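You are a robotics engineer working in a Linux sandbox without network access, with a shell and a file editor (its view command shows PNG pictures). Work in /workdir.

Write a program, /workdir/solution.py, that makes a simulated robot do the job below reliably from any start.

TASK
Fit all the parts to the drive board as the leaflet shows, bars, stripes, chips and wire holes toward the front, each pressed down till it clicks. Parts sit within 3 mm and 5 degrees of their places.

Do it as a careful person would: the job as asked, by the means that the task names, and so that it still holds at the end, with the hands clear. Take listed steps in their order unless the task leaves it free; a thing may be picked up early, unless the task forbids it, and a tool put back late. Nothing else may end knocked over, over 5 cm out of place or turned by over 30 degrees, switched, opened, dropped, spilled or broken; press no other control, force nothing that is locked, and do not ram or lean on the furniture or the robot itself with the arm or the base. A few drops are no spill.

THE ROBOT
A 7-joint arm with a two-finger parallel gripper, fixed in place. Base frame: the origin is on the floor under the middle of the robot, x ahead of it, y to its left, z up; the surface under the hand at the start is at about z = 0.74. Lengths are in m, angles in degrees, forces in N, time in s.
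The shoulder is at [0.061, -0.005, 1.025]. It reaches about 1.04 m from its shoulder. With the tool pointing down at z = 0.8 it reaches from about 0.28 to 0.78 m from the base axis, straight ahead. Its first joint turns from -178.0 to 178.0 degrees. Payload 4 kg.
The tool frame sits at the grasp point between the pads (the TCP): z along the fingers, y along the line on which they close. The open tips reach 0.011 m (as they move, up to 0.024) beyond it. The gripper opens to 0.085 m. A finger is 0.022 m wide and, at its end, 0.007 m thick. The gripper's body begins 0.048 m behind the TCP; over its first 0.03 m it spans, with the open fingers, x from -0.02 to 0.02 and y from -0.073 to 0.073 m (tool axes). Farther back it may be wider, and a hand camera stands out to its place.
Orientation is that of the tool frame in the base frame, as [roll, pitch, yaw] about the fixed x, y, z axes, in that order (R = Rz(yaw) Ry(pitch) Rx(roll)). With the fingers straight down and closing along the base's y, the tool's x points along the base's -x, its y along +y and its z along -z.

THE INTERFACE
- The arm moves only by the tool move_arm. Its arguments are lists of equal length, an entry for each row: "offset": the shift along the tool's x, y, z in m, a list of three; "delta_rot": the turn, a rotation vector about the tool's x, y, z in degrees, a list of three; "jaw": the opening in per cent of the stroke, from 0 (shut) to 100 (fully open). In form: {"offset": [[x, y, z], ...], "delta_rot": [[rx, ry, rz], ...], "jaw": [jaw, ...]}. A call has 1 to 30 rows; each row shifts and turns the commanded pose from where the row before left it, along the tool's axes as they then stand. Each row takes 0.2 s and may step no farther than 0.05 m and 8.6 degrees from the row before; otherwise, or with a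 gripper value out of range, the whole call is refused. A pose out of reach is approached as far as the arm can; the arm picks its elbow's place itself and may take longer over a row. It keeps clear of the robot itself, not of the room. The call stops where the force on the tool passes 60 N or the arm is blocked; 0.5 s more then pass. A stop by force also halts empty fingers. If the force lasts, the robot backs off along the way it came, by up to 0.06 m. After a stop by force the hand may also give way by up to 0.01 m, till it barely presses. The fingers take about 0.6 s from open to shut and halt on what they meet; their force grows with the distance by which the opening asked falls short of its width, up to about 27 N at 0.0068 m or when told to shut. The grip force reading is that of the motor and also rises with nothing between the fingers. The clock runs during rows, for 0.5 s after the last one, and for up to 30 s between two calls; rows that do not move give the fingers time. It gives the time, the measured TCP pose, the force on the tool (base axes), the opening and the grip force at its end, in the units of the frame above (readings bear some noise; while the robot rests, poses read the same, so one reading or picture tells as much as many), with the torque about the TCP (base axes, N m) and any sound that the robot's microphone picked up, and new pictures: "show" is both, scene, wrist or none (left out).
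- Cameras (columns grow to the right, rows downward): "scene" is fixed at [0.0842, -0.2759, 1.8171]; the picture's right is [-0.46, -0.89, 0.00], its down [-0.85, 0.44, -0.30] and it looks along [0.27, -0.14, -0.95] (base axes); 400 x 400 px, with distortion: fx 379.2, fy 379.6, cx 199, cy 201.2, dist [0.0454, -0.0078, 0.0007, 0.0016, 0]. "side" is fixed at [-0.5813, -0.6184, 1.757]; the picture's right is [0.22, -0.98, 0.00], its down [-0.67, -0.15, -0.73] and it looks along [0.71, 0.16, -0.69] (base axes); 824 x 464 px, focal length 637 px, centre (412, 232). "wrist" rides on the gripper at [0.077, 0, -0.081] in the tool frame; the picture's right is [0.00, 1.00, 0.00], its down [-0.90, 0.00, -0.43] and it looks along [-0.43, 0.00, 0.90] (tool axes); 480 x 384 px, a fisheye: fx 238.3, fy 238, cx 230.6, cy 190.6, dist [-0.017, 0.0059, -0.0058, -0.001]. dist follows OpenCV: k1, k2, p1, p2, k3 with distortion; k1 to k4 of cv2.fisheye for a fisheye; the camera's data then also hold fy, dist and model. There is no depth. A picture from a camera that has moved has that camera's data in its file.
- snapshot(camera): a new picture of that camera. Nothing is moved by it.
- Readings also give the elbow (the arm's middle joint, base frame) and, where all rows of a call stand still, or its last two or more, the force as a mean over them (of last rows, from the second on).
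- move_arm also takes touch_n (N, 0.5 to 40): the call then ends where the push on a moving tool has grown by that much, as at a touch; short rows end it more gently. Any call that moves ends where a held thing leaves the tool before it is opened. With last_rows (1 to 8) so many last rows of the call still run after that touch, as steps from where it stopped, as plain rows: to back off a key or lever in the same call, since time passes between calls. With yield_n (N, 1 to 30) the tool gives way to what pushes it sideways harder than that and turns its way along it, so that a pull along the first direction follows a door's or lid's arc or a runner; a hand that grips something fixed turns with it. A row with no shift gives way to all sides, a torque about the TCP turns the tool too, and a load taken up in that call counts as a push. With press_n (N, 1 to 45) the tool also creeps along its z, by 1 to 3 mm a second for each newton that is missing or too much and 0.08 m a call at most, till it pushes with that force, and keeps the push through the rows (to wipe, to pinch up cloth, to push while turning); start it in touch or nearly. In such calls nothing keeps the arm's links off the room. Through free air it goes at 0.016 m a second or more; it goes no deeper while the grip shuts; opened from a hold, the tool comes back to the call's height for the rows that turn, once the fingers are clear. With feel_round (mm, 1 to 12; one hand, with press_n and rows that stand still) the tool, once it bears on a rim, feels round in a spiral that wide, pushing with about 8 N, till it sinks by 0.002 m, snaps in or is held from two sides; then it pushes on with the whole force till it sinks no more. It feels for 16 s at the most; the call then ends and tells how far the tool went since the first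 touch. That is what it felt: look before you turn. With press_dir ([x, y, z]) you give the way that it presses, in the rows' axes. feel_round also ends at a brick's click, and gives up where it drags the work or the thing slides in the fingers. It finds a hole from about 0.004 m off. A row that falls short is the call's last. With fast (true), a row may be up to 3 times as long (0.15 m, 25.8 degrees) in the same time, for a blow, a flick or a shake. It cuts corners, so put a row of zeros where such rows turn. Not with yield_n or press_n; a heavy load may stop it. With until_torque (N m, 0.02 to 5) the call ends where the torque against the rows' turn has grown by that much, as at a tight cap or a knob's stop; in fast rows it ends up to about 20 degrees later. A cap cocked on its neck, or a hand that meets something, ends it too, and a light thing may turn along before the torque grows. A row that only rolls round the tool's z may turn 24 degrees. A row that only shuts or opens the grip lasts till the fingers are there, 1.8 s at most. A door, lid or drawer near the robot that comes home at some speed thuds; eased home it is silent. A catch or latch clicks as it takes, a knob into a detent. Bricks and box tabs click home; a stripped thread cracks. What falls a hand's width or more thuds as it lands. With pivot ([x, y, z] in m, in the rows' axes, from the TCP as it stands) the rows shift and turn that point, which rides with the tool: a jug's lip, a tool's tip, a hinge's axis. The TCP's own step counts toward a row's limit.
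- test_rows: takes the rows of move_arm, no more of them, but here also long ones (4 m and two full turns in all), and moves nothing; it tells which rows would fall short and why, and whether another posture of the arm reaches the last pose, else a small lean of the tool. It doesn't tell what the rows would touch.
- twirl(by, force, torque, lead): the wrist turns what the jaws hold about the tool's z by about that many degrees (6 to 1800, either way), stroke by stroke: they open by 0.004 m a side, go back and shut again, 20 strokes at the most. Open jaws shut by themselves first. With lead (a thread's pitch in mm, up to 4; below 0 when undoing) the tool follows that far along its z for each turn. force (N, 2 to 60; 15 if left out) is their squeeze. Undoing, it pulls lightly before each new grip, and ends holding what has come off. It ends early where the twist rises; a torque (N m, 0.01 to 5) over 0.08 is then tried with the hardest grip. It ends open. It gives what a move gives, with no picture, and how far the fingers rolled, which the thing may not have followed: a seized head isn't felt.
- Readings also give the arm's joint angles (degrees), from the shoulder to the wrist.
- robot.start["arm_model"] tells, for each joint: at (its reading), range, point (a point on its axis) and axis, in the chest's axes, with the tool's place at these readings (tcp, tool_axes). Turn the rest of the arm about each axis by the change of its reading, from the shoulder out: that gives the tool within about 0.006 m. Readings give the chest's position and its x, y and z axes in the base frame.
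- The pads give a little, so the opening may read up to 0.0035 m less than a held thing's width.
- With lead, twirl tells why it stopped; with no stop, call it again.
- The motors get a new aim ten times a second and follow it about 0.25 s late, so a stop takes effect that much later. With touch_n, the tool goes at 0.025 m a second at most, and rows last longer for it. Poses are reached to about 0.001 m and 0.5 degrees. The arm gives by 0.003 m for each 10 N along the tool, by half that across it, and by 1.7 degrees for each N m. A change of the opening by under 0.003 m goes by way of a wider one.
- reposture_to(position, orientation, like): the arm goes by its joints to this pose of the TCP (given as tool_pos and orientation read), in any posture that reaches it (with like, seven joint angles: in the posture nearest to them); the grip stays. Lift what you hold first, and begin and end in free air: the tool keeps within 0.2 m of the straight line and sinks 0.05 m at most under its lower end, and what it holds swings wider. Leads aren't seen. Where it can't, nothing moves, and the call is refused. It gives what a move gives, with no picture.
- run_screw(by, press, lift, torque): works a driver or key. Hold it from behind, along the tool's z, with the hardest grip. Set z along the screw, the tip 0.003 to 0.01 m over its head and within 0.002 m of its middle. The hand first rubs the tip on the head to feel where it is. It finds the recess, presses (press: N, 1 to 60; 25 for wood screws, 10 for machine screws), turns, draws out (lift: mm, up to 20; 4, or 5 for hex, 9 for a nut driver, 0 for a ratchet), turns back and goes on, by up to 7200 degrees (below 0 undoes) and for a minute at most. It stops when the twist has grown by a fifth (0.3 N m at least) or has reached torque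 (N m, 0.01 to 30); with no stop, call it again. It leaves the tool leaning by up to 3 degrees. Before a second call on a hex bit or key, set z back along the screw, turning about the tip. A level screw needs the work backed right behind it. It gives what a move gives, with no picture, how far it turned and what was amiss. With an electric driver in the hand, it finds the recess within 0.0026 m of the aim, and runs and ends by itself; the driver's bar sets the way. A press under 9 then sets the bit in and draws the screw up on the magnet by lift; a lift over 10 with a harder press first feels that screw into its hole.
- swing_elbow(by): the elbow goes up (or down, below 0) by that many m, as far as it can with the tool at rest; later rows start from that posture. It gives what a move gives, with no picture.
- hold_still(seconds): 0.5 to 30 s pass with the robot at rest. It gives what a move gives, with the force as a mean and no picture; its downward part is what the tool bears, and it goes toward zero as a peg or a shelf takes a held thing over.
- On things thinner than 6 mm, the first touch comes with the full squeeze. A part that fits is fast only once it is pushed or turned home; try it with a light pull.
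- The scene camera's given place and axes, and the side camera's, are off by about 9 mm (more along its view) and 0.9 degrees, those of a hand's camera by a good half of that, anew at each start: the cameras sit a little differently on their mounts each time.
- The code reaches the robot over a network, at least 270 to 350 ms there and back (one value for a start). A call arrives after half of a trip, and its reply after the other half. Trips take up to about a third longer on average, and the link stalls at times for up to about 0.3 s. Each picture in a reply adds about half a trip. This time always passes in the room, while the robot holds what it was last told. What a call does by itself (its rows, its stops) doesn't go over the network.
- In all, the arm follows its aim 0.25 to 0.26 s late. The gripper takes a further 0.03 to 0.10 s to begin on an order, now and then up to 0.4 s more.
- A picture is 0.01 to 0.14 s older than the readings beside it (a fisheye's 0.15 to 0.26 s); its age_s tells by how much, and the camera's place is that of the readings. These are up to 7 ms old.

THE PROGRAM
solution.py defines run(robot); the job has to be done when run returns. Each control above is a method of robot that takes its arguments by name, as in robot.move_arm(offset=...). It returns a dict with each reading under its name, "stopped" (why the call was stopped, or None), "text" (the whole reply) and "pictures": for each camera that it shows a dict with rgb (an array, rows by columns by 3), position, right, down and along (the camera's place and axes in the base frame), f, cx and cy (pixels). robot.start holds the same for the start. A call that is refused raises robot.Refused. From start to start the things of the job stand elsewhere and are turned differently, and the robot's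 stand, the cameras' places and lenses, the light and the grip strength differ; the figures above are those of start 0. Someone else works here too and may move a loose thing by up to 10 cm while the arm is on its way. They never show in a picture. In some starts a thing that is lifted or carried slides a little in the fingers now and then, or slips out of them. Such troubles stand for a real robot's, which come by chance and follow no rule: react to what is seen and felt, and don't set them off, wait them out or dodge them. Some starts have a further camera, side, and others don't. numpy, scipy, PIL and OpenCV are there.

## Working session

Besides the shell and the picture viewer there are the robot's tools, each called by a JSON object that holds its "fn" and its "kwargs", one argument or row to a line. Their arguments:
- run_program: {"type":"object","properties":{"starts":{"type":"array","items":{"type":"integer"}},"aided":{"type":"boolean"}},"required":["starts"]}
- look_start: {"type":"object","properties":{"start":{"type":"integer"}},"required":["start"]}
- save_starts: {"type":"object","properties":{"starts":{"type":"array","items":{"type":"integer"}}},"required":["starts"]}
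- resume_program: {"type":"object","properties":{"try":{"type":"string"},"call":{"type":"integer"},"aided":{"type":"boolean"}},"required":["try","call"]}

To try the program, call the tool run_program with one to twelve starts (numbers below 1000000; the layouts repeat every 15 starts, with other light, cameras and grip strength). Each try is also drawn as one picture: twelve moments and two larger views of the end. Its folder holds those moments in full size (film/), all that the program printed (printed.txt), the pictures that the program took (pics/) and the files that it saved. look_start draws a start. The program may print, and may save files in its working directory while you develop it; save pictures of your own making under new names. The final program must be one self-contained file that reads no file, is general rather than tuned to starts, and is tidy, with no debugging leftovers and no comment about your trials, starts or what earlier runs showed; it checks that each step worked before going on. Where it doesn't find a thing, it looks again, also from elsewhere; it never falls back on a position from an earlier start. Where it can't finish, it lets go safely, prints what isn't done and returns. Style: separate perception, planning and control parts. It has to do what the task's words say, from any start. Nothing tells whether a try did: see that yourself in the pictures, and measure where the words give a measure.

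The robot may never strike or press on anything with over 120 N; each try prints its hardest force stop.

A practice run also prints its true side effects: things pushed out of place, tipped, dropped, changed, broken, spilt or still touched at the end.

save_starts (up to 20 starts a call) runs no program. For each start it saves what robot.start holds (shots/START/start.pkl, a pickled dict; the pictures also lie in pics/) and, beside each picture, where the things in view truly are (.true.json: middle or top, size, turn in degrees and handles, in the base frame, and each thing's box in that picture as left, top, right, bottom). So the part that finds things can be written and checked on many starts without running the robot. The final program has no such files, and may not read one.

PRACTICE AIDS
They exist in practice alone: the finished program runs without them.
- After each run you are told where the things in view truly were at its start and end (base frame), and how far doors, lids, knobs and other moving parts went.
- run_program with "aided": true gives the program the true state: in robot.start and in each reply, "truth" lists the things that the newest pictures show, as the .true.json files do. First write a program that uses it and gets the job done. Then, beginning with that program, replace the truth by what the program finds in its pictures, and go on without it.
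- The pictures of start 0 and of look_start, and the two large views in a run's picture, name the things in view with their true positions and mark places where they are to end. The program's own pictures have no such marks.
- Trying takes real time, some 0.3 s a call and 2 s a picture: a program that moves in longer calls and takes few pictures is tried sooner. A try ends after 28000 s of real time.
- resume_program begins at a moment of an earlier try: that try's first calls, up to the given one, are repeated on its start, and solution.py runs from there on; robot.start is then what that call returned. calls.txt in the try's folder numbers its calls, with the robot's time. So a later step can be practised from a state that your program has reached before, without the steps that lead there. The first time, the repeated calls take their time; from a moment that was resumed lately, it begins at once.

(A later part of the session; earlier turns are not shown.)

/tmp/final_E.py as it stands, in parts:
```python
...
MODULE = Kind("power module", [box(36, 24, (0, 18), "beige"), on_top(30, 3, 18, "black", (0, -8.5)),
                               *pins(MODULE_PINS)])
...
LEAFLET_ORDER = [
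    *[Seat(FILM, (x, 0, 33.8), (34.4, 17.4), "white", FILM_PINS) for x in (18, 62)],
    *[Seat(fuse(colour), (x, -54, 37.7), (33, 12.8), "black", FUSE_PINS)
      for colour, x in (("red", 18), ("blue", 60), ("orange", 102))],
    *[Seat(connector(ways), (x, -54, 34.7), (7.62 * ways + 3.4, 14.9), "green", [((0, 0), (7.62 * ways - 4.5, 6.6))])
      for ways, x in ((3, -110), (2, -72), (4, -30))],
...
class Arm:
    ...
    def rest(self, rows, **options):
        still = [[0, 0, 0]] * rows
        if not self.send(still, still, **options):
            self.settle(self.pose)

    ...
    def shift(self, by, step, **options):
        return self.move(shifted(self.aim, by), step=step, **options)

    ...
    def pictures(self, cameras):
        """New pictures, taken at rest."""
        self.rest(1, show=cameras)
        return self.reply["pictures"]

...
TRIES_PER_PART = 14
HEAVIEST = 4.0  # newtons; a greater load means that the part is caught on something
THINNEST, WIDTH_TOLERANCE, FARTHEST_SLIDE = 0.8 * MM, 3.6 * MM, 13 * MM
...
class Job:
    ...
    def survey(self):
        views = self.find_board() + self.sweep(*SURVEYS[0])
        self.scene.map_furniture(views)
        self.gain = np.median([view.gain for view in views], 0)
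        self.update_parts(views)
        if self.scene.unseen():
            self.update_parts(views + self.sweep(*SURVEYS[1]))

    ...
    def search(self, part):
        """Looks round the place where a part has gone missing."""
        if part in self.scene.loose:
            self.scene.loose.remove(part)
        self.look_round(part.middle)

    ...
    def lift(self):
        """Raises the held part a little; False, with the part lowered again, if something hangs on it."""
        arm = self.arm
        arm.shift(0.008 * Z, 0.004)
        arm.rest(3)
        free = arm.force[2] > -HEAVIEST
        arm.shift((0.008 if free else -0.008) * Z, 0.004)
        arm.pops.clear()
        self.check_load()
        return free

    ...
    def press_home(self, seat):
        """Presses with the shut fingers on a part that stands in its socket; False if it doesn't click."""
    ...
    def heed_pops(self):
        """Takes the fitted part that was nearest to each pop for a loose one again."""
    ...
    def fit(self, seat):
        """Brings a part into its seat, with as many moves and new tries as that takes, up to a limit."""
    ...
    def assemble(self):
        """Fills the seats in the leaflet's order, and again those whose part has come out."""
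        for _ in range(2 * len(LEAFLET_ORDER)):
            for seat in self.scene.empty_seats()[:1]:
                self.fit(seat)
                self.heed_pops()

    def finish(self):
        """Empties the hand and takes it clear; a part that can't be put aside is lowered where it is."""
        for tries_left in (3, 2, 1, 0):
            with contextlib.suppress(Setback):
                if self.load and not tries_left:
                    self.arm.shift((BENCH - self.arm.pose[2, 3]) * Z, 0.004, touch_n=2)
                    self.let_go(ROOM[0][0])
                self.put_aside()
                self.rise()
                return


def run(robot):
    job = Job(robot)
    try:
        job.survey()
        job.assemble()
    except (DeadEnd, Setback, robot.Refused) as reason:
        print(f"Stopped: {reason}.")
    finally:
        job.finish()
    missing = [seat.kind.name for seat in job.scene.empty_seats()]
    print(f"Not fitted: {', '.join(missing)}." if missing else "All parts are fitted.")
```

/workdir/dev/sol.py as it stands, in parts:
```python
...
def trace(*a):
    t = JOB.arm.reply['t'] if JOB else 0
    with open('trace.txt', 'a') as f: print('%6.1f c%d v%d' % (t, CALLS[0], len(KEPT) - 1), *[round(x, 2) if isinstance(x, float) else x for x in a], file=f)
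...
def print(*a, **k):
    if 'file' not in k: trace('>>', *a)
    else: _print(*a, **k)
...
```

```bash
cd /workdir; python3 - <<'E'
import glob,re,numpy as np
z=sorted(float(re.search(r'lifted \S+ \[\s*\S+\s+\S+\s+(\S+?)\s*\]',l)[1]) for f in glob.glob('runs/*/trace.txt') for l in open(f) if ' lifted ' in l)
print(len(z),z[:25])
def edit(path):
    s=open(path).read()
    def sub(a,b):
        nonlocal s
        assert s.count(a)==1,(path,a); s=s.replace(a,b)
    sub("HEAVIEST = 4.0 ","HEAVIEST = 2.9 ")
    sub('''        arm.shift(0.008 * Z, 0.004)
        arm.rest(3)
        free = arm.force[2] > -HEAVIEST
        arm.shift((0.008 if free else -0.008) * Z, 0.004)
''','''        for height in (0.008, 0.016):
            arm.shift(0.008 * Z, 0.004)
            arm.rest(3)
            free = arm.force[2] > -HEAVIEST
            if not free:
                arm.shift(-height * Z, 0.004)
                break
''')
    sub('''    def finish(self):
''','''    def firm_up(self):
        """Presses the parts once more from above, since one that has clicked may still lean in its socket."""
        for seat in [seat for seat in self.scene.fitted if seat.kind is not MODULE]:
            try:
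                self.press_home(seat)
            except (Setback, self.robot.Refused) as setback:
                print(f"Setback: the {seat.kind.name} was not pressed again, as {setback}.")
        self.heed_pops()
        self.assemble()

    def finish(self):
''')
    sub('''        job.assemble()
''','''        job.assemble()
        job.firm_up()
''')
    open(path,'w').write(s)
import shutil; shutil.copy('/tmp/final_E.py','/tmp/final_F.py'); edit('/tmp/final_F.py')
E
diff /tmp/final_E.py /tmp/final_F.py; cp /tmp/final_F.py dev/final_F_backup.py; cat > /tmp/short_wrapper.py <<'E'


def tilts(job, tag):
    job.arm.pictures("both")
    truth = job.arm.reply["truth"]
    things = truth["things"] if isinstance(truth, dict) else truth
    print(tag, [(t["centre"], t.get("tilt")) for t in things if t["name"] == "film capacitor"])


def run(robot):
    job = Job(robot)
    job.survey()
    for seat in LEAFLET_ORDER[:2]:
        job.fit(seat)
    tilts(job, "before")
    job.assemble = lambda: None
    job.firm_up()
    job.finish()
    tilts(job, "after")
E
cat /tmp/final_F.py /tmp/short_wrapper.py > solution.py; python3 -c "import solution"
```

```text
965 [-5.3, -5.3, -4.6, -2.6, -2.5, -2.2, -2.2, -2.2, -2.1, -2.0, -2.0, -2.0, -2.0, -1.9, -1.9, -1.9, -1.9, -1.9, -1.9, -1.9, -1.9, -1.9, -1.9, -1.9, -1.9]
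2209c2209
< HEAVIEST = 4.0  # newtons; a greater load means that the part is caught on something
---
> HEAVIEST = 2.9  # newtons; a greater load means that the part is caught on something
2473,2476c2473,2479
<         arm.shift(0.008 * Z, 0.004)
<         arm.rest(3)
<         free = arm.force[2] > -HEAVIEST
<         arm.shift((0.008 if free else -0.008) * Z, 0.004)
---
>         for height in (0.008, 0.016):
>             arm.shift(0.008 * Z, 0.004)
>             arm.rest(3)
>             free = arm.force[2] > -HEAVIEST
>             if not free:
>                 arm.shift(-height * Z, 0.004)
>                 break
2743a2747,2756
>     def firm_up(self):
>         """Presses the parts once more from above, since one that has clicked may still lean in its socket."""
>         for seat in [seat for seat in self.scene.fitted if seat.kind is not MODULE]:
>             try:
>                 self.press_home(seat)
>             except (Setback, self.robot.Refused) as setback:
>                 print(f"Setback: the {seat.kind.name} was not pressed again, as {setback}.")
>         self.heed_pops()
>         self.assemble()
> 
2760a2774
>         job.firm_up()
```

{"fn": "run_program", "kwargs": {
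  "starts": [1020,1022,1024],
  "aided": true
}}

```text
start 1020: the program ran to its end; ended at 528 s after 308 calls; force stops 0; side effects: none; picture: runs/038_start1020/film.png
truly, at the start (base frame, m): film capacitor middle [0.183, -0.572, 0.766], turned -72.0 degrees; film capacitor middle [0.365, -0.319, 0.747], turned -63.0 degrees; red fuse middle [0.03, -0.562, 0.744], turned -8.0 degrees; blue fuse middle [0.465, -0.193, 0.744], turned 56.0 degrees; orange fuse middle [0.285, -0.762, 0.744], turned 136.0 degrees; three-way connector middle [0.372, -0.748, 0.752], turned -157.0 degrees; two-way connector middle [0.077, -0.417, 0.752], turned -108.0 degrees; four-way connector middle [0.351, -0.381, 0.76], turned -135.0 degrees; cube relay middle [0.713, -0.093, 0.756], turned 113.0 degrees; cube relay middle [0.268, -0.54, 0.751], turned -34.0 degrees; cube relay middle [0.786, -0.26, 0.756], turned 73.0 degrees; red card middle [0.283, -0.623, 0.774], turned -135.0 degrees; purple card middle [0.638, -0.243, 0.774], turned -135.0 degrees; ring inductor middle [0.321, -0.373, 0.759], turned 50.0 degrees; power module middle [0.718, -0.159, 0.753], turned -44.0 degrees; round capacitor middle [0.552, -0.104, 0.764], turned 15.0 degrees
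truly, at the end (base frame, m): film capacitor middle [0.379, -0.481, 0.783], turned -135.0 degrees; film capacitor middle [0.41, -0.45, 0.783], turned 45.0 degrees; red fuse middle [0.03, -0.562, 0.744], turned -8.0 degrees; blue fuse middle [0.465, -0.193, 0.744], turned 56.0 degrees; orange fuse middle [0.285, -0.762, 0.744], turned 136.0 degrees; three-way connector middle [0.372, -0.748, 0.752], turned -157.0 degrees; two-way connector middle [0.077, -0.417, 0.752], turned -108.0 degrees; four-way connector middle [0.351, -0.381, 0.76], turned -134.0 degrees; cube relay middle [0.713, -0.093, 0.756], turned 113.0 degrees; cube relay middle [0.268, -0.54, 0.751], turned -34.0 degrees; cube relay middle [0.786, -0.26, 0.756], turned 73.0 degrees; red card middle [0.282, -0.623, 0.774], turned -135.0 degrees; purple card middle [0.638, -0.243, 0.774], turned -135.0 degrees; ring inductor middle [0.321, -0.373, 0.759], turned 50.0 degrees; power module middle [0.718, -0.159, 0.753], turned -44.0 degrees; round capacitor middle [0.552, -0.104, 0.764], turned 15.0 degrees
Setback: the film capacitor was stuck.
Setback: the film capacitor slipped out of the fingers.
before [([0.379, -0.481, 0.783], 1), ([0.411, -0.449, 0.784], 3)]
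after [([0.379, -0.481, 0.783], 0), ([0.41, -0.45, 0.783], 0)]

start 1022: the program ran to its end; ended at 367 s after 217 calls; force stops 0; side effects: none; picture: runs/038_start1022/film.png
truly, at the start (base frame, m): film capacitor middle [0.357, -0.548, 0.75], turned 145.0 degrees; film capacitor middle [0.467, -0.201, 0.747], turned -101.0 degrees; red fuse middle [0.32, -0.726, 0.744], turned 117.0 degrees; blue fuse middle [0.521, -0.159, 0.744], turned 172.0 degrees; orange fuse middle [0.09, -0.545, 0.744], turned 61.0 degrees; three-way connector middle [0.338, -0.267, 0.752], turned 125.0 degrees; two-way connector middle [0.279, -0.411, 0.752], turned -140.0 degrees; four-way connector middle [0.377, -0.24, 0.752], turned -69.0 degrees; cube relay middle [0.423, -0.26, 0.756], turned 142.0 degrees; cube relay middle [0.318, -0.781, 0.756], turned 45.0 degrees; cube relay middle [0.783, -0.322, 0.751], turned 50.0 degrees; red card middle [0.319, -0.588, 0.774], turned -135.0 degrees; purple card middle [0.681, -0.224, 0.774], turned -133.0 degrees; ring inductor middle [0.728, -0.078, 0.759], turned 146.0 degrees; power module middle [0.592, -0.086, 0.753], turned -96.0 degrees; round capacitor middle [0.537, -0.216, 0.764], turned -43.0 degrees
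truly, at the end (base frame, m): film capacitor middle [0.446, -0.414, 0.783], turned 45.0 degrees; film capacitor middle [0.414, -0.446, 0.783], turned 45.0 degrees; red fuse middle [0.32, -0.726, 0.744], turned 117.0 degrees; blue fuse middle [0.521, -0.159, 0.744], turned 172.0 degrees; orange fuse middle [0.09, -0.545, 0.744], turned 61.0 degrees; three-way connector middle [0.338, -0.267, 0.752], turned 125.0 degrees; two-way connector middle [0.279, -0.411, 0.752], turned -140.0 degrees; four-way connector middle [0.377, -0.24, 0.752], turned -69.0 degrees; cube relay middle [0.423, -0.26, 0.756], turned 142.0 degrees; cube relay middle [0.318, -0.781, 0.756], turned 45.0 degrees; cube relay middle [0.783, -0.322, 0.751], turned 50.0 degrees; red card middle [0.319, -0.588, 0.774], turned -135.0 degrees; purple card middle [0.681, -0.224, 0.774], turned -133.0 degrees; ring inductor middle [0.728, -0.078, 0.759], turned 146.0 degrees; power module middle [0.592, -0.086, 0.753], turned -96.0 degrees; round capacitor middle [0.537, -0.216, 0.764], turned -43.0 degrees
before [([0.446, -0.414, 0.784], 3), ([0.414, -0.446, 0.783], 0)]
after [([0.446, -0.414, 0.783], 0), ([0.414, -0.446, 0.783], 0)]

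start 1024: the program ran to its end; ended at 462 s after 254 calls; force stops 0; side effects: none; picture: runs/038_start1024/film.png
truly, at the start (base frame, m): film capacitor middle [0.087, -0.621, 0.747], turned -135.0 degrees; film capacitor middle [0.583, -0.452, 0.747], turned -99.0 degrees; red fuse middle [0.444, -0.607, 0.744], turned 119.0 degrees; blue fuse middle [0.823, -0.383, 0.744], turned -179.0 degrees; orange fuse middle [0.141, -0.48, 0.744], turned -111.0 degrees; three-way connector middle [0.336, -0.362, 0.752], turned -135.0 degrees; two-way connector middle [0.535, -0.507, 0.752], turned 58.0 degrees; four-way connector middle [0.31, -0.327, 0.752], turned -42.0 degrees; cube relay middle [0.523, -0.117, 0.756], turned -9.0 degrees; cube relay middle [0.367, -0.731, 0.751], turned 87.0 degrees; cube relay middle [0.738, -0.166, 0.756], turned -142.0 degrees; red card middle [0.283, -0.623, 0.774], turned -135.0 degrees; purple card middle [0.638, -0.243, 0.774], turned -135.0 degrees; ring inductor middle [0.506, -0.181, 0.759], turned -40.0 degrees; power module middle [0.519, -0.277, 0.753], turned -135.0 degrees; round capacitor middle [0.706, -0.351, 0.764], turned 90.0 degrees
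truly, at the end (base frame, m): film capacitor middle [0.41, -0.45, 0.783], turned -135.0 degrees; film capacitor middle [0.379, -0.481, 0.783], turned -135.0 degrees; red fuse middle [0.444, -0.607, 0.744], turned 119.0 degrees; blue fuse middle [0.823, -0.383, 0.744], turned -179.0 degrees; orange fuse middle [0.141, -0.48, 0.744], turned -111.0 degrees; three-way connector middle [0.336, -0.362, 0.752], turned -135.0 degrees; two-way connector middle [0.535, -0.507, 0.752], turned 58.0 degrees; four-way connector middle [0.31, -0.327, 0.752], turned -42.0 degrees; cube relay middle [0.523, -0.117, 0.756], turned -9.0 degrees; cube relay middle [0.367, -0.731, 0.751], turned 87.0 degrees; cube relay middle [0.738, -0.166, 0.756], turned -142.0 degrees; red card middle [0.283, -0.623, 0.774], turned -135.0 degrees; purple card middle [0.638, -0.243, 0.774], turned -135.0 degrees; ring inductor middle [0.506, -0.181, 0.759], turned -40.0 degrees; power module middle [0.519, -0.277, 0.753], turned -135.0 degrees; round capacitor middle [0.706, -0.351, 0.764], turned 90.0 degrees
before [([0.411, -0.449, 0.784], 4), ([0.378, -0.481, 0.783], 2)]
after [([0.41, -0.45, 0.783], 0), ([0.379, -0.481, 0.783], 0)]
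```

```bash
cd /workdir; cp /tmp/final_F.py solution.py; cat > dev/overlay.py <<'E'
import cv2,glob,numpy as np,sys
a=[]
for r in sorted(glob.glob(f'/workdir/runs/{sys.argv[1]}_start*')):
    F=sorted(glob.glob(r+'/film/*.png')); g0,g1=[cv2.cvtColor(cv2.imread(f)[100:400,120:520],cv2.COLOR_BGR2GRAY) for f in (F[0],F[-1])]
    im=np.dstack([g1,g1,g0]); cv2.putText(im,r[-4:],(5,22),0,0.8,(0,255,255),2); a.append(im)
while len(a)%4: a.append(a[0]*0)
cv2.imwrite('/workdir/v/b.png',np.vstack([np.hstack(a[k:k+4]) for k in range(0,len(a),4)]))
E
python3 dev/overlay.py 038
```

```text
(no output)
```

View /workdir/v/b.png

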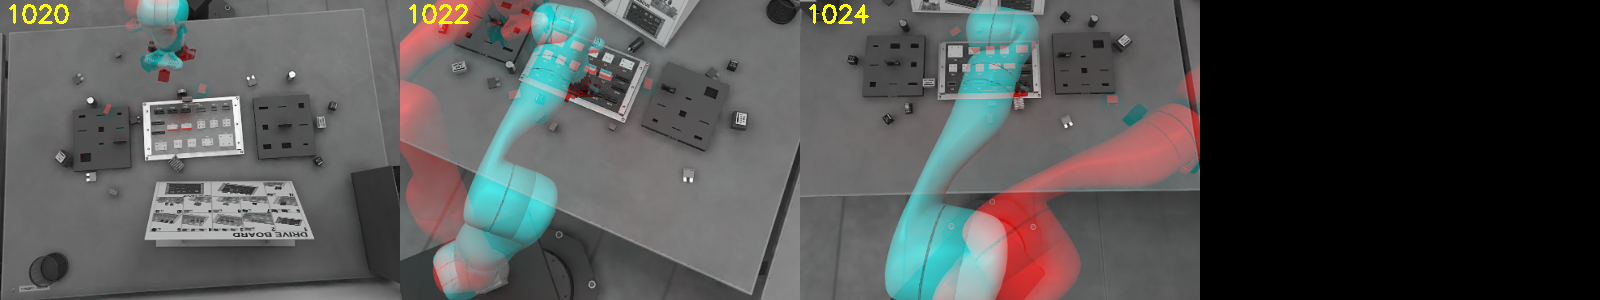

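{"fn": "run_program", "kwargs": {
  "starts": [1032,1033,1034,1035,1036,1037,1038,1039,1040,1041],
  "aided": false
}}

```text
start 1032: the program ran to its end; ended at 2610 s after 1507 calls; force stops 0; side effects: none; picture: runs/039_start1032/film.png
truly, at the start (base frame, m): film capacitor middle [0.54, -0.359, 0.747], turned -3.0 degrees; film capacitor middle [0.454, 0.498, 0.747], turned 72.0 degrees; red fuse middle [0.443, -0.051, 0.744], turned 90.0 degrees; blue fuse middle [0.379, 0.376, 0.744], turned 82.0 degrees; orange fuse middle [0.397, 0.055, 0.744], turned -63.0 degrees; three-way connector middle [0.683, -0.005, 0.747], turned -82.0 degrees; two-way connector middle [0.689, 0.054, 0.752], turned -131.0 degrees; four-way connector middle [0.385, 0.289, 0.752], turned 143.0 degrees; cube relay middle [0.505, 0.499, 0.756], turned 95.0 degrees; cube relay middle [0.657, -0.348, 0.751], turned 125.0 degrees; cube relay middle [0.582, 0.512, 0.756], turned -116.0 degrees; red card middle [0.605, -0.144, 0.774], turned -90.0 degrees; purple card middle [0.573, 0.38, 0.774], turned -90.0 degrees; ring inductor middle [0.406, 0.121, 0.759], turned 125.0 degrees; power module middle [0.558, 0.273, 0.753], turned 180.0 degrees; round capacitor middle [0.694, 0.516, 0.764], turned -22.0 degrees
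truly, at the end (base frame, m): film capacitor middle [0.558, 0.028, 0.783], turned -90.0 degrees; film capacitor middle [0.558, 0.072, 0.783], turned 90.0 degrees; red fuse middle [0.504, 0.072, 0.784], turned -90.0 degrees; blue fuse middle [0.504, 0.03, 0.784], turned -90.0 degrees; orange fuse middle [0.504, -0.012, 0.784], turned -90.0 degrees; three-way connector middle [0.504, 0.2, 0.78], turned -90.0 degrees; two-way connector middle [0.504, 0.162, 0.78], turned -90.0 degrees; four-way connector middle [0.504, 0.12, 0.78], turned -90.0 degrees; cube relay middle [0.554, 0.198, 0.783], turned -90.0 degrees; cube relay middle [0.554, 0.118, 0.783], turned -90.0 degrees; cube relay middle [0.554, 0.158, 0.783], turned -90.0 degrees; red card middle [0.57, -0.018, 0.791], turned -90.0 degrees; purple card middle [0.539, -0.018, 0.791], turned -90.0 degrees; ring inductor middle [0.61, 0.134, 0.786], turned 90.0 degrees; power module middle [0.613, -0.012, 0.78], turned -90.0 degrees; round capacitor middle [0.61, 0.042, 0.791], turned -91.0 degrees
Setback: the film capacitor is not where it was.
All parts are fitted.

start 1033: the program ran to its end; ended at 2547 s after 1412 calls; force stops 0; side effects: none; picture: runs/039_start1033/film.png
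truly, at the start (base frame, m): film capacitor middle [0.448, -0.275, 0.747], turned 24.0 degrees; film capacitor middle [0.441, 0.29, 0.747], turned -12.0 degrees; red fuse middle [0.396, -0.079, 0.744], turned -108.0 degrees; blue fuse middle [0.379, 0.135, 0.744], turned 60.0 degrees; orange fuse middle [0.379, -0.134, 0.744], turned 176.0 degrees; three-way connector middle [0.71, -0.276, 0.752], turned 90.0 degrees; two-way connector middle [0.339, -0.252, 0.752], turned 114.0 degrees; four-way connector middle [0.667, 0.045, 0.756], turned -4.0 degrees; cube relay middle [0.673, 0.342, 0.756], turned 51.0 degrees; cube relay middle [0.56, -0.24, 0.756], turned 146.0 degrees; cube relay middle [0.409, -0.021, 0.756], turned 28.0 degrees; red card middle [0.591, -0.29, 0.774], turned -90.0 degrees; purple card middle [0.573, 0.23, 0.774], turned -90.0 degrees; ring inductor middle [0.559, 0.121, 0.755], turned 37.0 degrees; power module middle [0.525, 0.341, 0.753], turned -42.0 degrees; round capacitor middle [0.726, 0.252, 0.752], turned 86.0 degrees
truly, at the end (base frame, m): film capacitor middle [0.558, -0.122, 0.783], turned -90.0 degrees; film capacitor middle [0.558, -0.078, 0.783], turned 90.0 degrees; red fuse middle [0.504, -0.078, 0.784], turned -90.0 degrees; blue fuse middle [0.504, -0.12, 0.784], turned -90.0 degrees; orange fuse middle [0.504, -0.162, 0.784], turned -90.0 degrees; three-way connector middle [0.504, 0.05, 0.78], turned -90.0 degrees; two-way connector middle [0.504, 0.012, 0.78], turned -90.0 degrees; four-way connector middle [0.504, -0.03, 0.78], turned -91.0 degrees; cube relay middle [0.554, 0.048, 0.783], turned -90.0 degrees; cube relay middle [0.554, 0.008, 0.783], turned -90.0 degrees; cube relay middle [0.554, -0.032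, 0.783], turned -90.0 degrees; red card middle [0.57, -0.168, 0.791], turned -90.0 degrees; purple card middle [0.539, -0.168, 0.791], turned -90.0 degrees; ring inductor middle [0.61, -0.016, 0.786], turned -90.0 degrees; power module middle [0.613, -0.162, 0.78], turned -90.0 degrees; round capacitor middle [0.61, -0.108, 0.791], turned -90.0 degrees
Setback: the fingers missed the film capacitor.
Setback: the film capacitor is not where it was.
Setback: the relay lies otherwise than it seemed.
Setback: the arm finds no way to its goal.
All parts are fitted.

start 1034: the program ran to its end; ended at 2382 s after 1380 calls; force stops 0; side effects: none; picture: runs/039_start1034/film.png
truly, at the start (base frame, m): film capacitor middle [0.725, 0.037, 0.747], turned 88.0 degrees; film capacitor middle [0.762, 0.383, 0.747], turned 80.0 degrees; red fuse middle [0.373, -0.059, 0.744], turned -49.0 degrees; blue fuse middle [0.706, 0.29, 0.751], turned 51.0 degrees; orange fuse middle [0.507, 0.024, 0.747], turned -90.0 degrees; three-way connector middle [0.46, 0.063, 0.752], turned 24.0 degrees; two-way connector middle [0.75, -0.01, 0.752], turned 157.0 degrees; four-way connector middle [0.488, 0.232, 0.747], turned 69.0 degrees; cube relay middle [0.482, 0.155, 0.756], turned 53.0 degrees; cube relay middle [0.489, -0.053, 0.751], turned 61.0 degrees; cube relay middle [0.64, 0.54, 0.756], turned 83.0 degrees; red card middle [0.646, -0.067, 0.774], turned -89.0 degrees; purple card middle [0.623, 0.43, 0.774], turned -90.0 degrees; ring inductor middle [0.668, 0.318, 0.755], turned 71.0 degrees; power module middle [0.469, 0.491, 0.753], turned -50.0 degrees; round capacitor middle [0.588, 0.313, 0.764], turned -101.0 degrees
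truly, at the end (base frame, m): film capacitor middle [0.608, 0.122, 0.783], turned -90.0 degrees; film capacitor middle [0.608, 0.078, 0.783], turned 90.0 degrees; red fuse middle [0.554, 0.122, 0.784], turned -90.0 degrees; blue fuse middle [0.554, 0.08, 0.784], turned -90.0 degrees; orange fuse middle [0.554, 0.038, 0.784], turned -90.0 degrees; three-way connector middle [0.554, 0.25, 0.78], turned -90.0 degrees; two-way connector middle [0.554, 0.212, 0.78], turned -90.0 degrees; four-way connector middle [0.554, 0.17, 0.78], turned -91.0 degrees; cube relay middle [0.604, 0.248, 0.783], turned -90.0 degrees; cube relay middle [0.604, 0.168, 0.783], turned -90.0 degrees; cube relay middle [0.604, 0.208, 0.783], turned -90.0 degrees; red card middle [0.62, 0.032, 0.791], turned -90.0 degrees; purple card middle [0.589, 0.032, 0.791], turned -90.0 degrees; ring inductor middle [0.66, 0.184, 0.786], turned 90.0 degrees; power module middle [0.663, 0.038, 0.78], turned -90.0 degrees; round capacitor middle [0.66, 0.092, 0.791], turned -90.0 degrees
Setback: the 2-way connector is not where it was.
All parts are fitted.

start 1035: the program ran to its end; ended at 2311 s after 1374 calls; force stops 0; side effects: none; picture: runs/039_start1035/film.png
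truly, at the start (base frame, m): film capacitor middle [0.183, -0.572, 0.766], turned -72.0 degrees; film capacitor middle [0.365, -0.319, 0.747], turned -63.0 degrees; red fuse middle [0.03, -0.562, 0.744], turned -8.0 degrees; blue fuse middle [0.465, -0.193, 0.744], turned 56.0 degrees; orange fuse middle [0.285, -0.762, 0.744], turned 136.0 degrees; three-way connector middle [0.372, -0.748, 0.752], turned -157.0 degrees; two-way connector middle [0.077, -0.417, 0.752], turned -108.0 degrees; four-way connector middle [0.351, -0.381, 0.76], turned -135.0 degrees; cube relay middle [0.713, -0.093, 0.756], turned 113.0 degrees; cube relay middle [0.268, -0.54, 0.751], turned -34.0 degrees; cube relay middle [0.786, -0.26, 0.756], turned 73.0 degrees; red card middle [0.283, -0.623, 0.774], turned -135.0 degrees; purple card middle [0.638, -0.243, 0.774], turned -135.0 degrees; ring inductor middle [0.321, -0.373, 0.759], turned 50.0 degrees; power module middle [0.718, -0.159, 0.753], turned -44.0 degrees; round capacitor middle [0.552, -0.104, 0.764], turned 15.0 degrees
truly, at the end (base frame, m): film capacitor middle [0.41, -0.45, 0.783], turned -135.0 degrees; film capacitor middle [0.379, -0.481, 0.783], turned 45.0 degrees; red fuse middle [0.372, -0.412, 0.784], turned -135.0 degrees; blue fuse middle [0.342, -0.441, 0.784], turned 45.0 degrees; orange fuse middle [0.312, -0.471, 0.784], turned 45.0 degrees; three-way connector middle [0.462, -0.321, 0.78], turned -135.0 degrees; two-way connector middle [0.435, -0.348, 0.78], turned -134.0 degrees; four-way connector middle [0.406, -0.378, 0.78], turned -135.0 degrees; cube relay middle [0.496, -0.358, 0.783], turned -135.0 degrees; cube relay middle [0.44, -0.414, 0.783], turned -135.0 degrees; cube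 relay middle [0.468, -0.386, 0.783], turned -135.0 degrees; red card middle [0.355, -0.522, 0.791], turned -135.0 degrees; purple card middle [0.333, -0.5, 0.791], turned -135.0 degrees; ring inductor middle [0.491, -0.443, 0.786], turned -135.0 degrees; power module middle [0.389, -0.548, 0.78], turned -135.0 degrees; round capacitor middle [0.456, -0.477, 0.791], turned -136.0 degrees
Setback: the film capacitor was stuck.
All parts are fitted.

start 1036: the program ran to its end; ended at 2253 s after 1286 calls; force stops 0; side effects: none; picture: runs/039_start1036/film.png
truly, at the start (base frame, m): film capacitor middle [0.181, -0.505, 0.747], turned -85.0 degrees; film capacitor middle [0.486, -0.162, 0.747], turned -25.0 degrees; red fuse middle [0.354, -0.237, 0.744], turned 164.0 degrees; blue fuse middle [0.633, 0.021, 0.744], turned 97.0 degrees; orange fuse middle [0.222, -0.406, 0.744], turned 19.0 degrees; three-way connector middle [0.288, -0.262, 0.752], turned -136.0 degrees; two-way connector middle [0.379, -0.753, 0.752], turned 162.0 degrees; four-way connector middle [0.604, -0.289, 0.756], turned 56.0 degrees; cube relay middle [0.563, -0.253, 0.756], turned 8.0 degrees; cube relay middle [0.542, -0.481, 0.756], turned 53.0 degrees; cube relay middle [0.648, -0.369, 0.756], turned -179.0 degrees; red card middle [0.316, -0.599, 0.774], turned -134.0 degrees; purple card middle [0.674, -0.207, 0.774], turned -135.0 degrees; ring inductor middle [0.85, -0.218, 0.759], turned -45.0 degrees; power module middle [0.471, -0.199, 0.753], turned 138.0 degrees; round capacitor middle [0.724, -0.317, 0.764], turned 122.0 degrees
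truly, at the end (base frame, m): film capacitor middle [0.445, -0.414, 0.783], turned 45.0 degrees; film capacitor middle [0.414, -0.446, 0.783], turned 45.0 degrees; red fuse middle [0.407, -0.376, 0.784], turned -135.0 degrees; blue fuse middle [0.377, -0.406, 0.784], turned -135.0 degrees; orange fuse middle [0.348, -0.436, 0.784], turned 45.0 degrees; three-way connector middle [0.498, -0.286, 0.78], turned -135.0 degrees; two-way connector middle [0.471, -0.312, 0.78], turned -133.0 degrees; four-way connector middle [0.441, -0.342, 0.78], turned -135.0 degrees; cube relay middle [0.475, -0.379, 0.783], turned -135.0 degrees; cube relay middle [0.532, -0.322, 0.783], turned -135.0 degrees; cube relay middle [0.503, -0.351, 0.783], turned -135.0 degrees; red card middle [0.39, -0.486, 0.791], turned -135.0 degrees; purple card middle [0.368, -0.464, 0.791], turned -135.0 degrees; ring inductor middle [0.526, -0.407, 0.786], turned 45.0 degrees; power module middle [0.425, -0.513, 0.78], turned -135.0 degrees; round capacitor middle [0.491, -0.442, 0.791], turned -136.0 degrees
Setback: the power module is not where it was.
All parts are fitted.

start 1037: the program ran to its end; ended at 2949 s after 1590 calls; force stops 0; side effects: none; picture: runs/039_start1037/film.png
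truly, at the start (base frame, m): film capacitor middle [0.357, -0.548, 0.75], turned 145.0 degrees; film capacitor middle [0.467, -0.201, 0.747], turned -101.0 degrees; red fuse middle [0.32, -0.726, 0.744], turned 117.0 degrees; blue fuse middle [0.521, -0.159, 0.744], turned 172.0 degrees; orange fuse middle [0.09, -0.545, 0.744], turned 61.0 degrees; three-way connector middle [0.338, -0.267, 0.752], turned 125.0 degrees; two-way connector middle [0.279, -0.411, 0.752], turned -140.0 degrees; four-way connector middle [0.377, -0.24, 0.752], turned -69.0 degrees; cube relay middle [0.423, -0.26, 0.756], turned 142.0 degrees; cube relay middle [0.318, -0.781, 0.756], turned 45.0 degrees; cube relay middle [0.783, -0.322, 0.751], turned 49.0 degrees; red card middle [0.319, -0.588, 0.774], turned -135.0 degrees; purple card middle [0.681, -0.224, 0.774], turned -133.0 degrees; ring inductor middle [0.728, -0.079, 0.759], turned 146.0 degrees; power module middle [0.592, -0.086, 0.753], turned -96.0 degrees; round capacitor middle [0.537, -0.216, 0.764], turned -43.0 degrees
truly, at the end (base frame, m): film capacitor middle [0.445, -0.414, 0.783], turned 45.0 degrees; film capacitor middle [0.414, -0.446, 0.783], turned -135.0 degrees; red fuse middle [0.407, -0.376, 0.784], turned -135.0 degrees; blue fuse middle [0.377, -0.406, 0.784], turned 45.0 degrees; orange fuse middle [0.348, -0.436, 0.784], turned 45.0 degrees; three-way connector middle [0.498, -0.286, 0.78], turned -135.0 degrees; two-way connector middle [0.471, -0.313, 0.78], turned -135.0 degrees; four-way connector middle [0.441, -0.342, 0.78], turned -135.0 degrees; cube relay middle [0.532, -0.322, 0.783], turned -135.0 degrees; cube relay middle [0.503, -0.351, 0.783], turned -135.0 degrees;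 cube relay middle [0.475, -0.379, 0.783], turned -135.0 degrees; red card middle [0.39, -0.487, 0.791], turned -135.0 degrees; purple card middle [0.369, -0.465, 0.791], turned -135.0 degrees; ring inductor middle [0.526, -0.407, 0.787], turned -135.0 degrees; power module middle [0.425, -0.513, 0.78], turned -135.0 degrees; round capacitor middle [0.491, -0.442, 0.791], turned -136.0 degrees
Setback: the film capacitor is not where it was.
Setback: the film capacitor slipped out of the fingers.
Setback: the relay slipped out of the fingers.
Setback: the round capacitor lies otherwise than it seemed.
All parts are fitted.

start 1038: the program ran to its end; ended at 2734 s after 1565 calls; force stops 0; side effects: none; picture: runs/039_start1038/film.png
truly, at the start (base frame, m): film capacitor middle [0.415, -0.255, 0.747], turned 34.0 degrees; film capacitor middle [0.588, -0.107, 0.747], turned -125.0 degrees; red fuse middle [0.153, -0.513, 0.744], turned 61.0 degrees; blue fuse middle [0.564, -0.003, 0.744], turned -170.0 degrees; orange fuse middle [0.425, -0.495, 0.744], turned -156.0 degrees; three-way connector middle [0.266, -0.697, 0.752], turned 40.0 degrees; two-way connector middle [0.363, -0.282, 0.752], turned -106.0 degrees; four-way connector middle [0.863, -0.303, 0.752], turned 171.0 degrees; cube relay middle [0.511, -0.182, 0.756], turned 36.0 degrees; cube relay middle [0.221, -0.429, 0.756], turned 23.0 degrees; cube relay middle [0.869, -0.087, 0.756], turned 147.0 degrees; red card middle [0.394, -0.542, 0.774], turned -138.0 degrees; purple card middle [0.75, -0.146, 0.774], turned -138.0 degrees; ring inductor middle [0.783, 0.003, 0.759], turned 82.0 degrees; power module middle [0.792, -0.192, 0.763], turned -138.0 degrees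; round capacitor middle [0.667, -0.212, 0.764], turned -61.0 degrees
truly, at the end (base frame, m): film capacitor middle [0.485, -0.375, 0.783], turned -135.0 degrees; film capacitor middle [0.516, -0.344, 0.783], turned 45.0 degrees; red fuse middle [0.478, -0.305, 0.784], turned -135.0 degrees; blue fuse middle [0.448, -0.335, 0.784], turned -135.0 degrees; orange fuse middle [0.419, -0.365, 0.784], turned 45.0 degrees; three-way connector middle [0.568, -0.215, 0.78], turned -135.0 degrees; two-way connector middle [0.542, -0.242, 0.78], turned -135.0 degrees; four-way connector middle [0.512, -0.272, 0.78], turned -135.0 degrees; cube relay middle [0.602, -0.252, 0.783], turned -135.0 degrees; cube relay middle [0.574, -0.28, 0.783], turned -135.0 degrees; cube relay middle [0.546, -0.308, 0.783], turned -135.0 degrees; red card middle [0.461, -0.416, 0.791], turned -135.0 degrees; purple card middle [0.439, -0.394, 0.791], turned -135.0 degrees; ring inductor middle [0.597, -0.337, 0.786], turned 45.0 degrees; power module middle [0.496, -0.442, 0.78], turned -135.0 degrees; round capacitor middle [0.562, -0.371, 0.791], turned -136.0 degrees
Setback: the film capacitor is not where it was.
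Setback: a finger touched something on the way to the orange fuse.
Setback: the fingers missed the orange fuse.
Setback: the fingers missed the orange fuse.
Setback: a finger touched something on the way to the orange fuse.
Setback: the fingers missed the orange fuse.
All parts are fitted.

start 1039: the program ran to its end; ended at 2358 s after 1382 calls; force stops 0; side effects: none; picture: runs/039_start1039/film.png
truly, at the start (base frame, m): film capacitor middle [0.087, -0.621, 0.747], turned -135.0 degrees; film capacitor middle [0.583, -0.452, 0.747], turned -99.0 degrees; red fuse middle [0.444, -0.607, 0.744], turned 119.0 degrees; blue fuse middle [0.823, -0.383, 0.744], turned -179.0 degrees; orange fuse middle [0.141, -0.48, 0.744], turned -111.0 degrees; three-way connector middle [0.336, -0.362, 0.752], turned -135.0 degrees; two-way connector middle [0.535, -0.507, 0.752], turned 58.0 degrees; four-way connector middle [0.31, -0.327, 0.752], turned -42.0 degrees; cube relay middle [0.523, -0.117, 0.756], turned -9.0 degrees; cube relay middle [0.367, -0.731, 0.751], turned 87.0 degrees; cube relay middle [0.738, -0.166, 0.756], turned -142.0 degrees; red card middle [0.283, -0.623, 0.774], turned -135.0 degrees; purple card middle [0.638, -0.243, 0.774], turned -135.0 degrees; ring inductor middle [0.506, -0.181, 0.759], turned -40.0 degrees; power module middle [0.519, -0.277, 0.753], turned -135.0 degrees; round capacitor middle [0.706, -0.351, 0.764], turned 90.0 degrees
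truly, at the end (base frame, m): film capacitor middle [0.41, -0.45, 0.783], turned -135.0 degrees; film capacitor middle [0.379, -0.481, 0.783], turned -135.0 degrees; red fuse middle [0.372, -0.412, 0.784], turned -135.0 degrees; blue fuse middle [0.342, -0.441, 0.784], turned 45.0 degrees; orange fuse middle [0.312, -0.471, 0.784], turned -135.0 degrees; three-way connector middle [0.463, -0.321, 0.78], turned -135.0 degrees; two-way connector middle [0.435, -0.348, 0.78], turned -135.0 degrees; four-way connector middle [0.406, -0.377, 0.78], turned -135.0 degrees; cube relay middle [0.496, -0.358, 0.783], turned -135.0 degrees; cube relay middle [0.44, -0.414, 0.783], turned -135.0 degrees; cube relay middle [0.468, -0.386, 0.783], turned -135.0 degrees; red card middle [0.355, -0.522, 0.791], turned -135.0 degrees; purple card middle [0.333, -0.5, 0.791], turned -135.0 degrees; ring inductor middle [0.491, -0.443, 0.786], turned 45.0 degrees; power module middle [0.389, -0.548, 0.78], turned -135.0 degrees; round capacitor middle [0.456, -0.477, 0.791], turned -135.0 degrees
All parts are fitted.

start 1040: the program ran to its end; ended at 2865 s after 1651 calls; force stops 0; side effects: none; picture: runs/039_start1040/film.png
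truly, at the start (base frame, m): film capacitor middle [0.336, -0.533, 0.751], turned 88.0 degrees; film capacitor middle [0.5, -0.199, 0.755], turned 31.0 degrees; red fuse middle [0.427, -0.578, 0.747], turned 51.0 degrees; blue fuse middle [0.409, -0.249, 0.744], turned 170.0 degrees; orange fuse middle [0.376, -0.774, 0.744], turned 36.0 degrees; three-way connector middle [0.135, -0.502, 0.752], turned -119.0 degrees; two-way connector middle [0.26, -0.403, 0.752], turned -146.0 degrees; four-way connector middle [0.366, -0.285, 0.752], turned -156.0 degrees; cube relay middle [0.502, -0.153, 0.756], turned -119.0 degrees; cube relay middle [0.504, -0.542, 0.751], turned -152.0 degrees; cube relay middle [0.588, -0.282, 0.751], turned -31.0 degrees; red card middle [0.319, -0.588, 0.774], turned -135.0 degrees; purple card middle [0.674, -0.207, 0.774], turned -135.0 degrees; ring inductor middle [0.462, -0.189, 0.759], turned -150.0 degrees; power module middle [0.576, -0.091, 0.753], turned -151.0 degrees; round capacitor middle [0.71, -0.081, 0.764], turned 137.0 degrees
truly, at the end (base frame, m): film capacitor middle [0.414, -0.446, 0.783], turned 45.0 degrees; film capacitor middle [0.445, -0.414, 0.783], turned -135.0 degrees; red fuse middle [0.407, -0.376, 0.784], turned -135.0 degrees; blue fuse middle [0.378, -0.406, 0.784], turned -135.0 degrees; orange fuse middle [0.348, -0.435, 0.784], turned 45.0 degrees; three-way connector middle [0.498, -0.286, 0.78], turned -135.0 degrees; two-way connector middle [0.471, -0.313, 0.78], turned -135.0 degrees; four-way connector middle [0.441, -0.342, 0.78], turned -135.0 degrees; cube relay middle [0.475, -0.379, 0.783], turned -135.0 degrees; cube relay middle [0.503, -0.351, 0.783], turned -135.0 degrees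; cube relay middle [0.532, -0.322, 0.783], turned -135.0 degrees; red card middle [0.39, -0.486, 0.791], turned -135.0 degrees; purple card middle [0.368, -0.465, 0.791], turned -135.0 degrees; ring inductor middle [0.526, -0.407, 0.786], turned 45.0 degrees; power module middle [0.425, -0.513, 0.78], turned -135.0 degrees; round capacitor middle [0.491, -0.442, 0.791], turned -135.0 degrees
Setback: the film capacitor slipped out of the fingers.
Setback: the relay is not where it was.
Setback: the heat sink slipped out of the fingers.
Setback: the round capacitor slipped out of the fingers.
All parts are fitted.

start 1041: the program ran to its end; ended at 2350 s after 1420 calls; force stops 0; side effects: none; picture: runs/039_start1041/film.png
truly, at the start (base frame, m): film capacitor middle [0.42, -0.495, 0.756], turned 107.0 degrees; film capacitor middle [0.683, 0.006, 0.747], turned 99.0 degrees; red fuse middle [0.435, -0.75, 0.744], turned -171.0 degrees; blue fuse middle [0.926, -0.264, 0.744], turned 121.0 degrees; orange fuse middle [0.466, -0.253, 0.751], turned 146.0 degrees; three-way connector middle [0.229, -0.385, 0.752], turned 1.0 degrees; two-way connector middle [0.394, -0.45, 0.752], turned 45.0 degrees; four-way connector middle [0.42, -0.237, 0.752], turned -163.0 degrees; cube relay middle [0.545, -0.11, 0.756], turned -44.0 degrees; cube relay middle [0.399, -0.69, 0.756], turned -145.0 degrees; cube relay middle [0.643, -0.036, 0.756], turned 158.0 degrees; red card middle [0.379, -0.526, 0.774], turned -135.0 degrees; purple card middle [0.739, -0.128, 0.774], turned -135.0 degrees; ring inductor middle [0.624, -0.444, 0.749], turned -88.0 degrees; power module middle [0.844, -0.051, 0.753], turned -4.0 degrees; round capacitor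 middle [0.723, -0.284, 0.764], turned -60.0 degrees
truly, at the end (base frame, m): film capacitor middle [0.516, -0.344, 0.783], turned 45.0 degrees; film capacitor middle [0.485, -0.375, 0.783], turned 45.0 degrees; red fuse middle [0.478, -0.306, 0.784], turned 45.0 degrees; blue fuse middle [0.448, -0.335, 0.784], turned -135.0 degrees; orange fuse middle [0.419, -0.365, 0.784], turned -135.0 degrees; three-way connector middle [0.569, -0.215, 0.78], turned -135.0 degrees; two-way connector middle [0.542, -0.242, 0.78], turned -135.0 degrees; four-way connector middle [0.512, -0.271, 0.78], turned -135.0 degrees; cube relay middle [0.574, -0.28, 0.783], turned -135.0 degrees; cube relay middle [0.546, -0.308, 0.783], turned -135.0 degrees; cube relay middle [0.602, -0.252, 0.783], turned -135.0 degrees; red card middle [0.461, -0.416, 0.791], turned -135.0 degrees; purple card middle [0.439, -0.394, 0.791], turned -135.0 degrees; ring inductor middle [0.597, -0.337, 0.786], turned -135.0 degrees; power module middle [0.496, -0.442, 0.78], turned -135.0 degrees; round capacitor middle [0.532, -0.402, 0.791], turned -134.0 degrees
Setback: the ring inductor has not clicked.
All parts are fitted.
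```

```bash
cd /workdir; cmp solution.py /tmp/final_F.py && cmp solution.py runs/039_start1032/solution.py && echo "solution.py is the file that ran"; python3 dev/overlay.py 039; grep -c "" runs/039_start*/printed.txt; cat runs/039_start*/printed.txt | sort | uniq -c | sort -rn
```

```text
solution.py is the file that ran
runs/039_start1032/printed.txt:2
runs/039_start1033/printed.txt:5
runs/039_start1034/printed.txt:2
runs/039_start1035/printed.txt:2
runs/039_start1036/printed.txt:2
runs/039_start1037/printed.txt:5
runs/039_start1038/printed.txt:7
runs/039_start1039/printed.txt:1
runs/039_start1040/printed.txt:5
runs/039_start1041/printed.txt:2
     10 All parts are fitted.
      4 Setback: the film capacitor is not where it was.
      3 Setback: the fingers missed the orange fuse.
      2 Setback: the film capacitor slipped out of the fingers.
      2 Setback: a finger touched something on the way to the orange fuse.
      1 Setback: the round capacitor slipped out of the fingers.
      1 Setback: the round capacitor lies otherwise than it seemed.
      1 Setback: the ring inductor has not clicked.
      1 Setback: the relay slipped out of the fingers.
      1 Setback: the relay lies otherwise than it seemed.
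      1 Setback: the relay is not where it was.
      1 Setback: the power module is not where it was.
      1 Setback: the heat sink slipped out of the fingers.
      1 Setback: the fingers missed the film capacitor.
      1 Setback: the film capacitor was stuck.
      1 Setback: the arm finds no way to its goal.
      1 Setback: the 2-way connector is not where it was.
```

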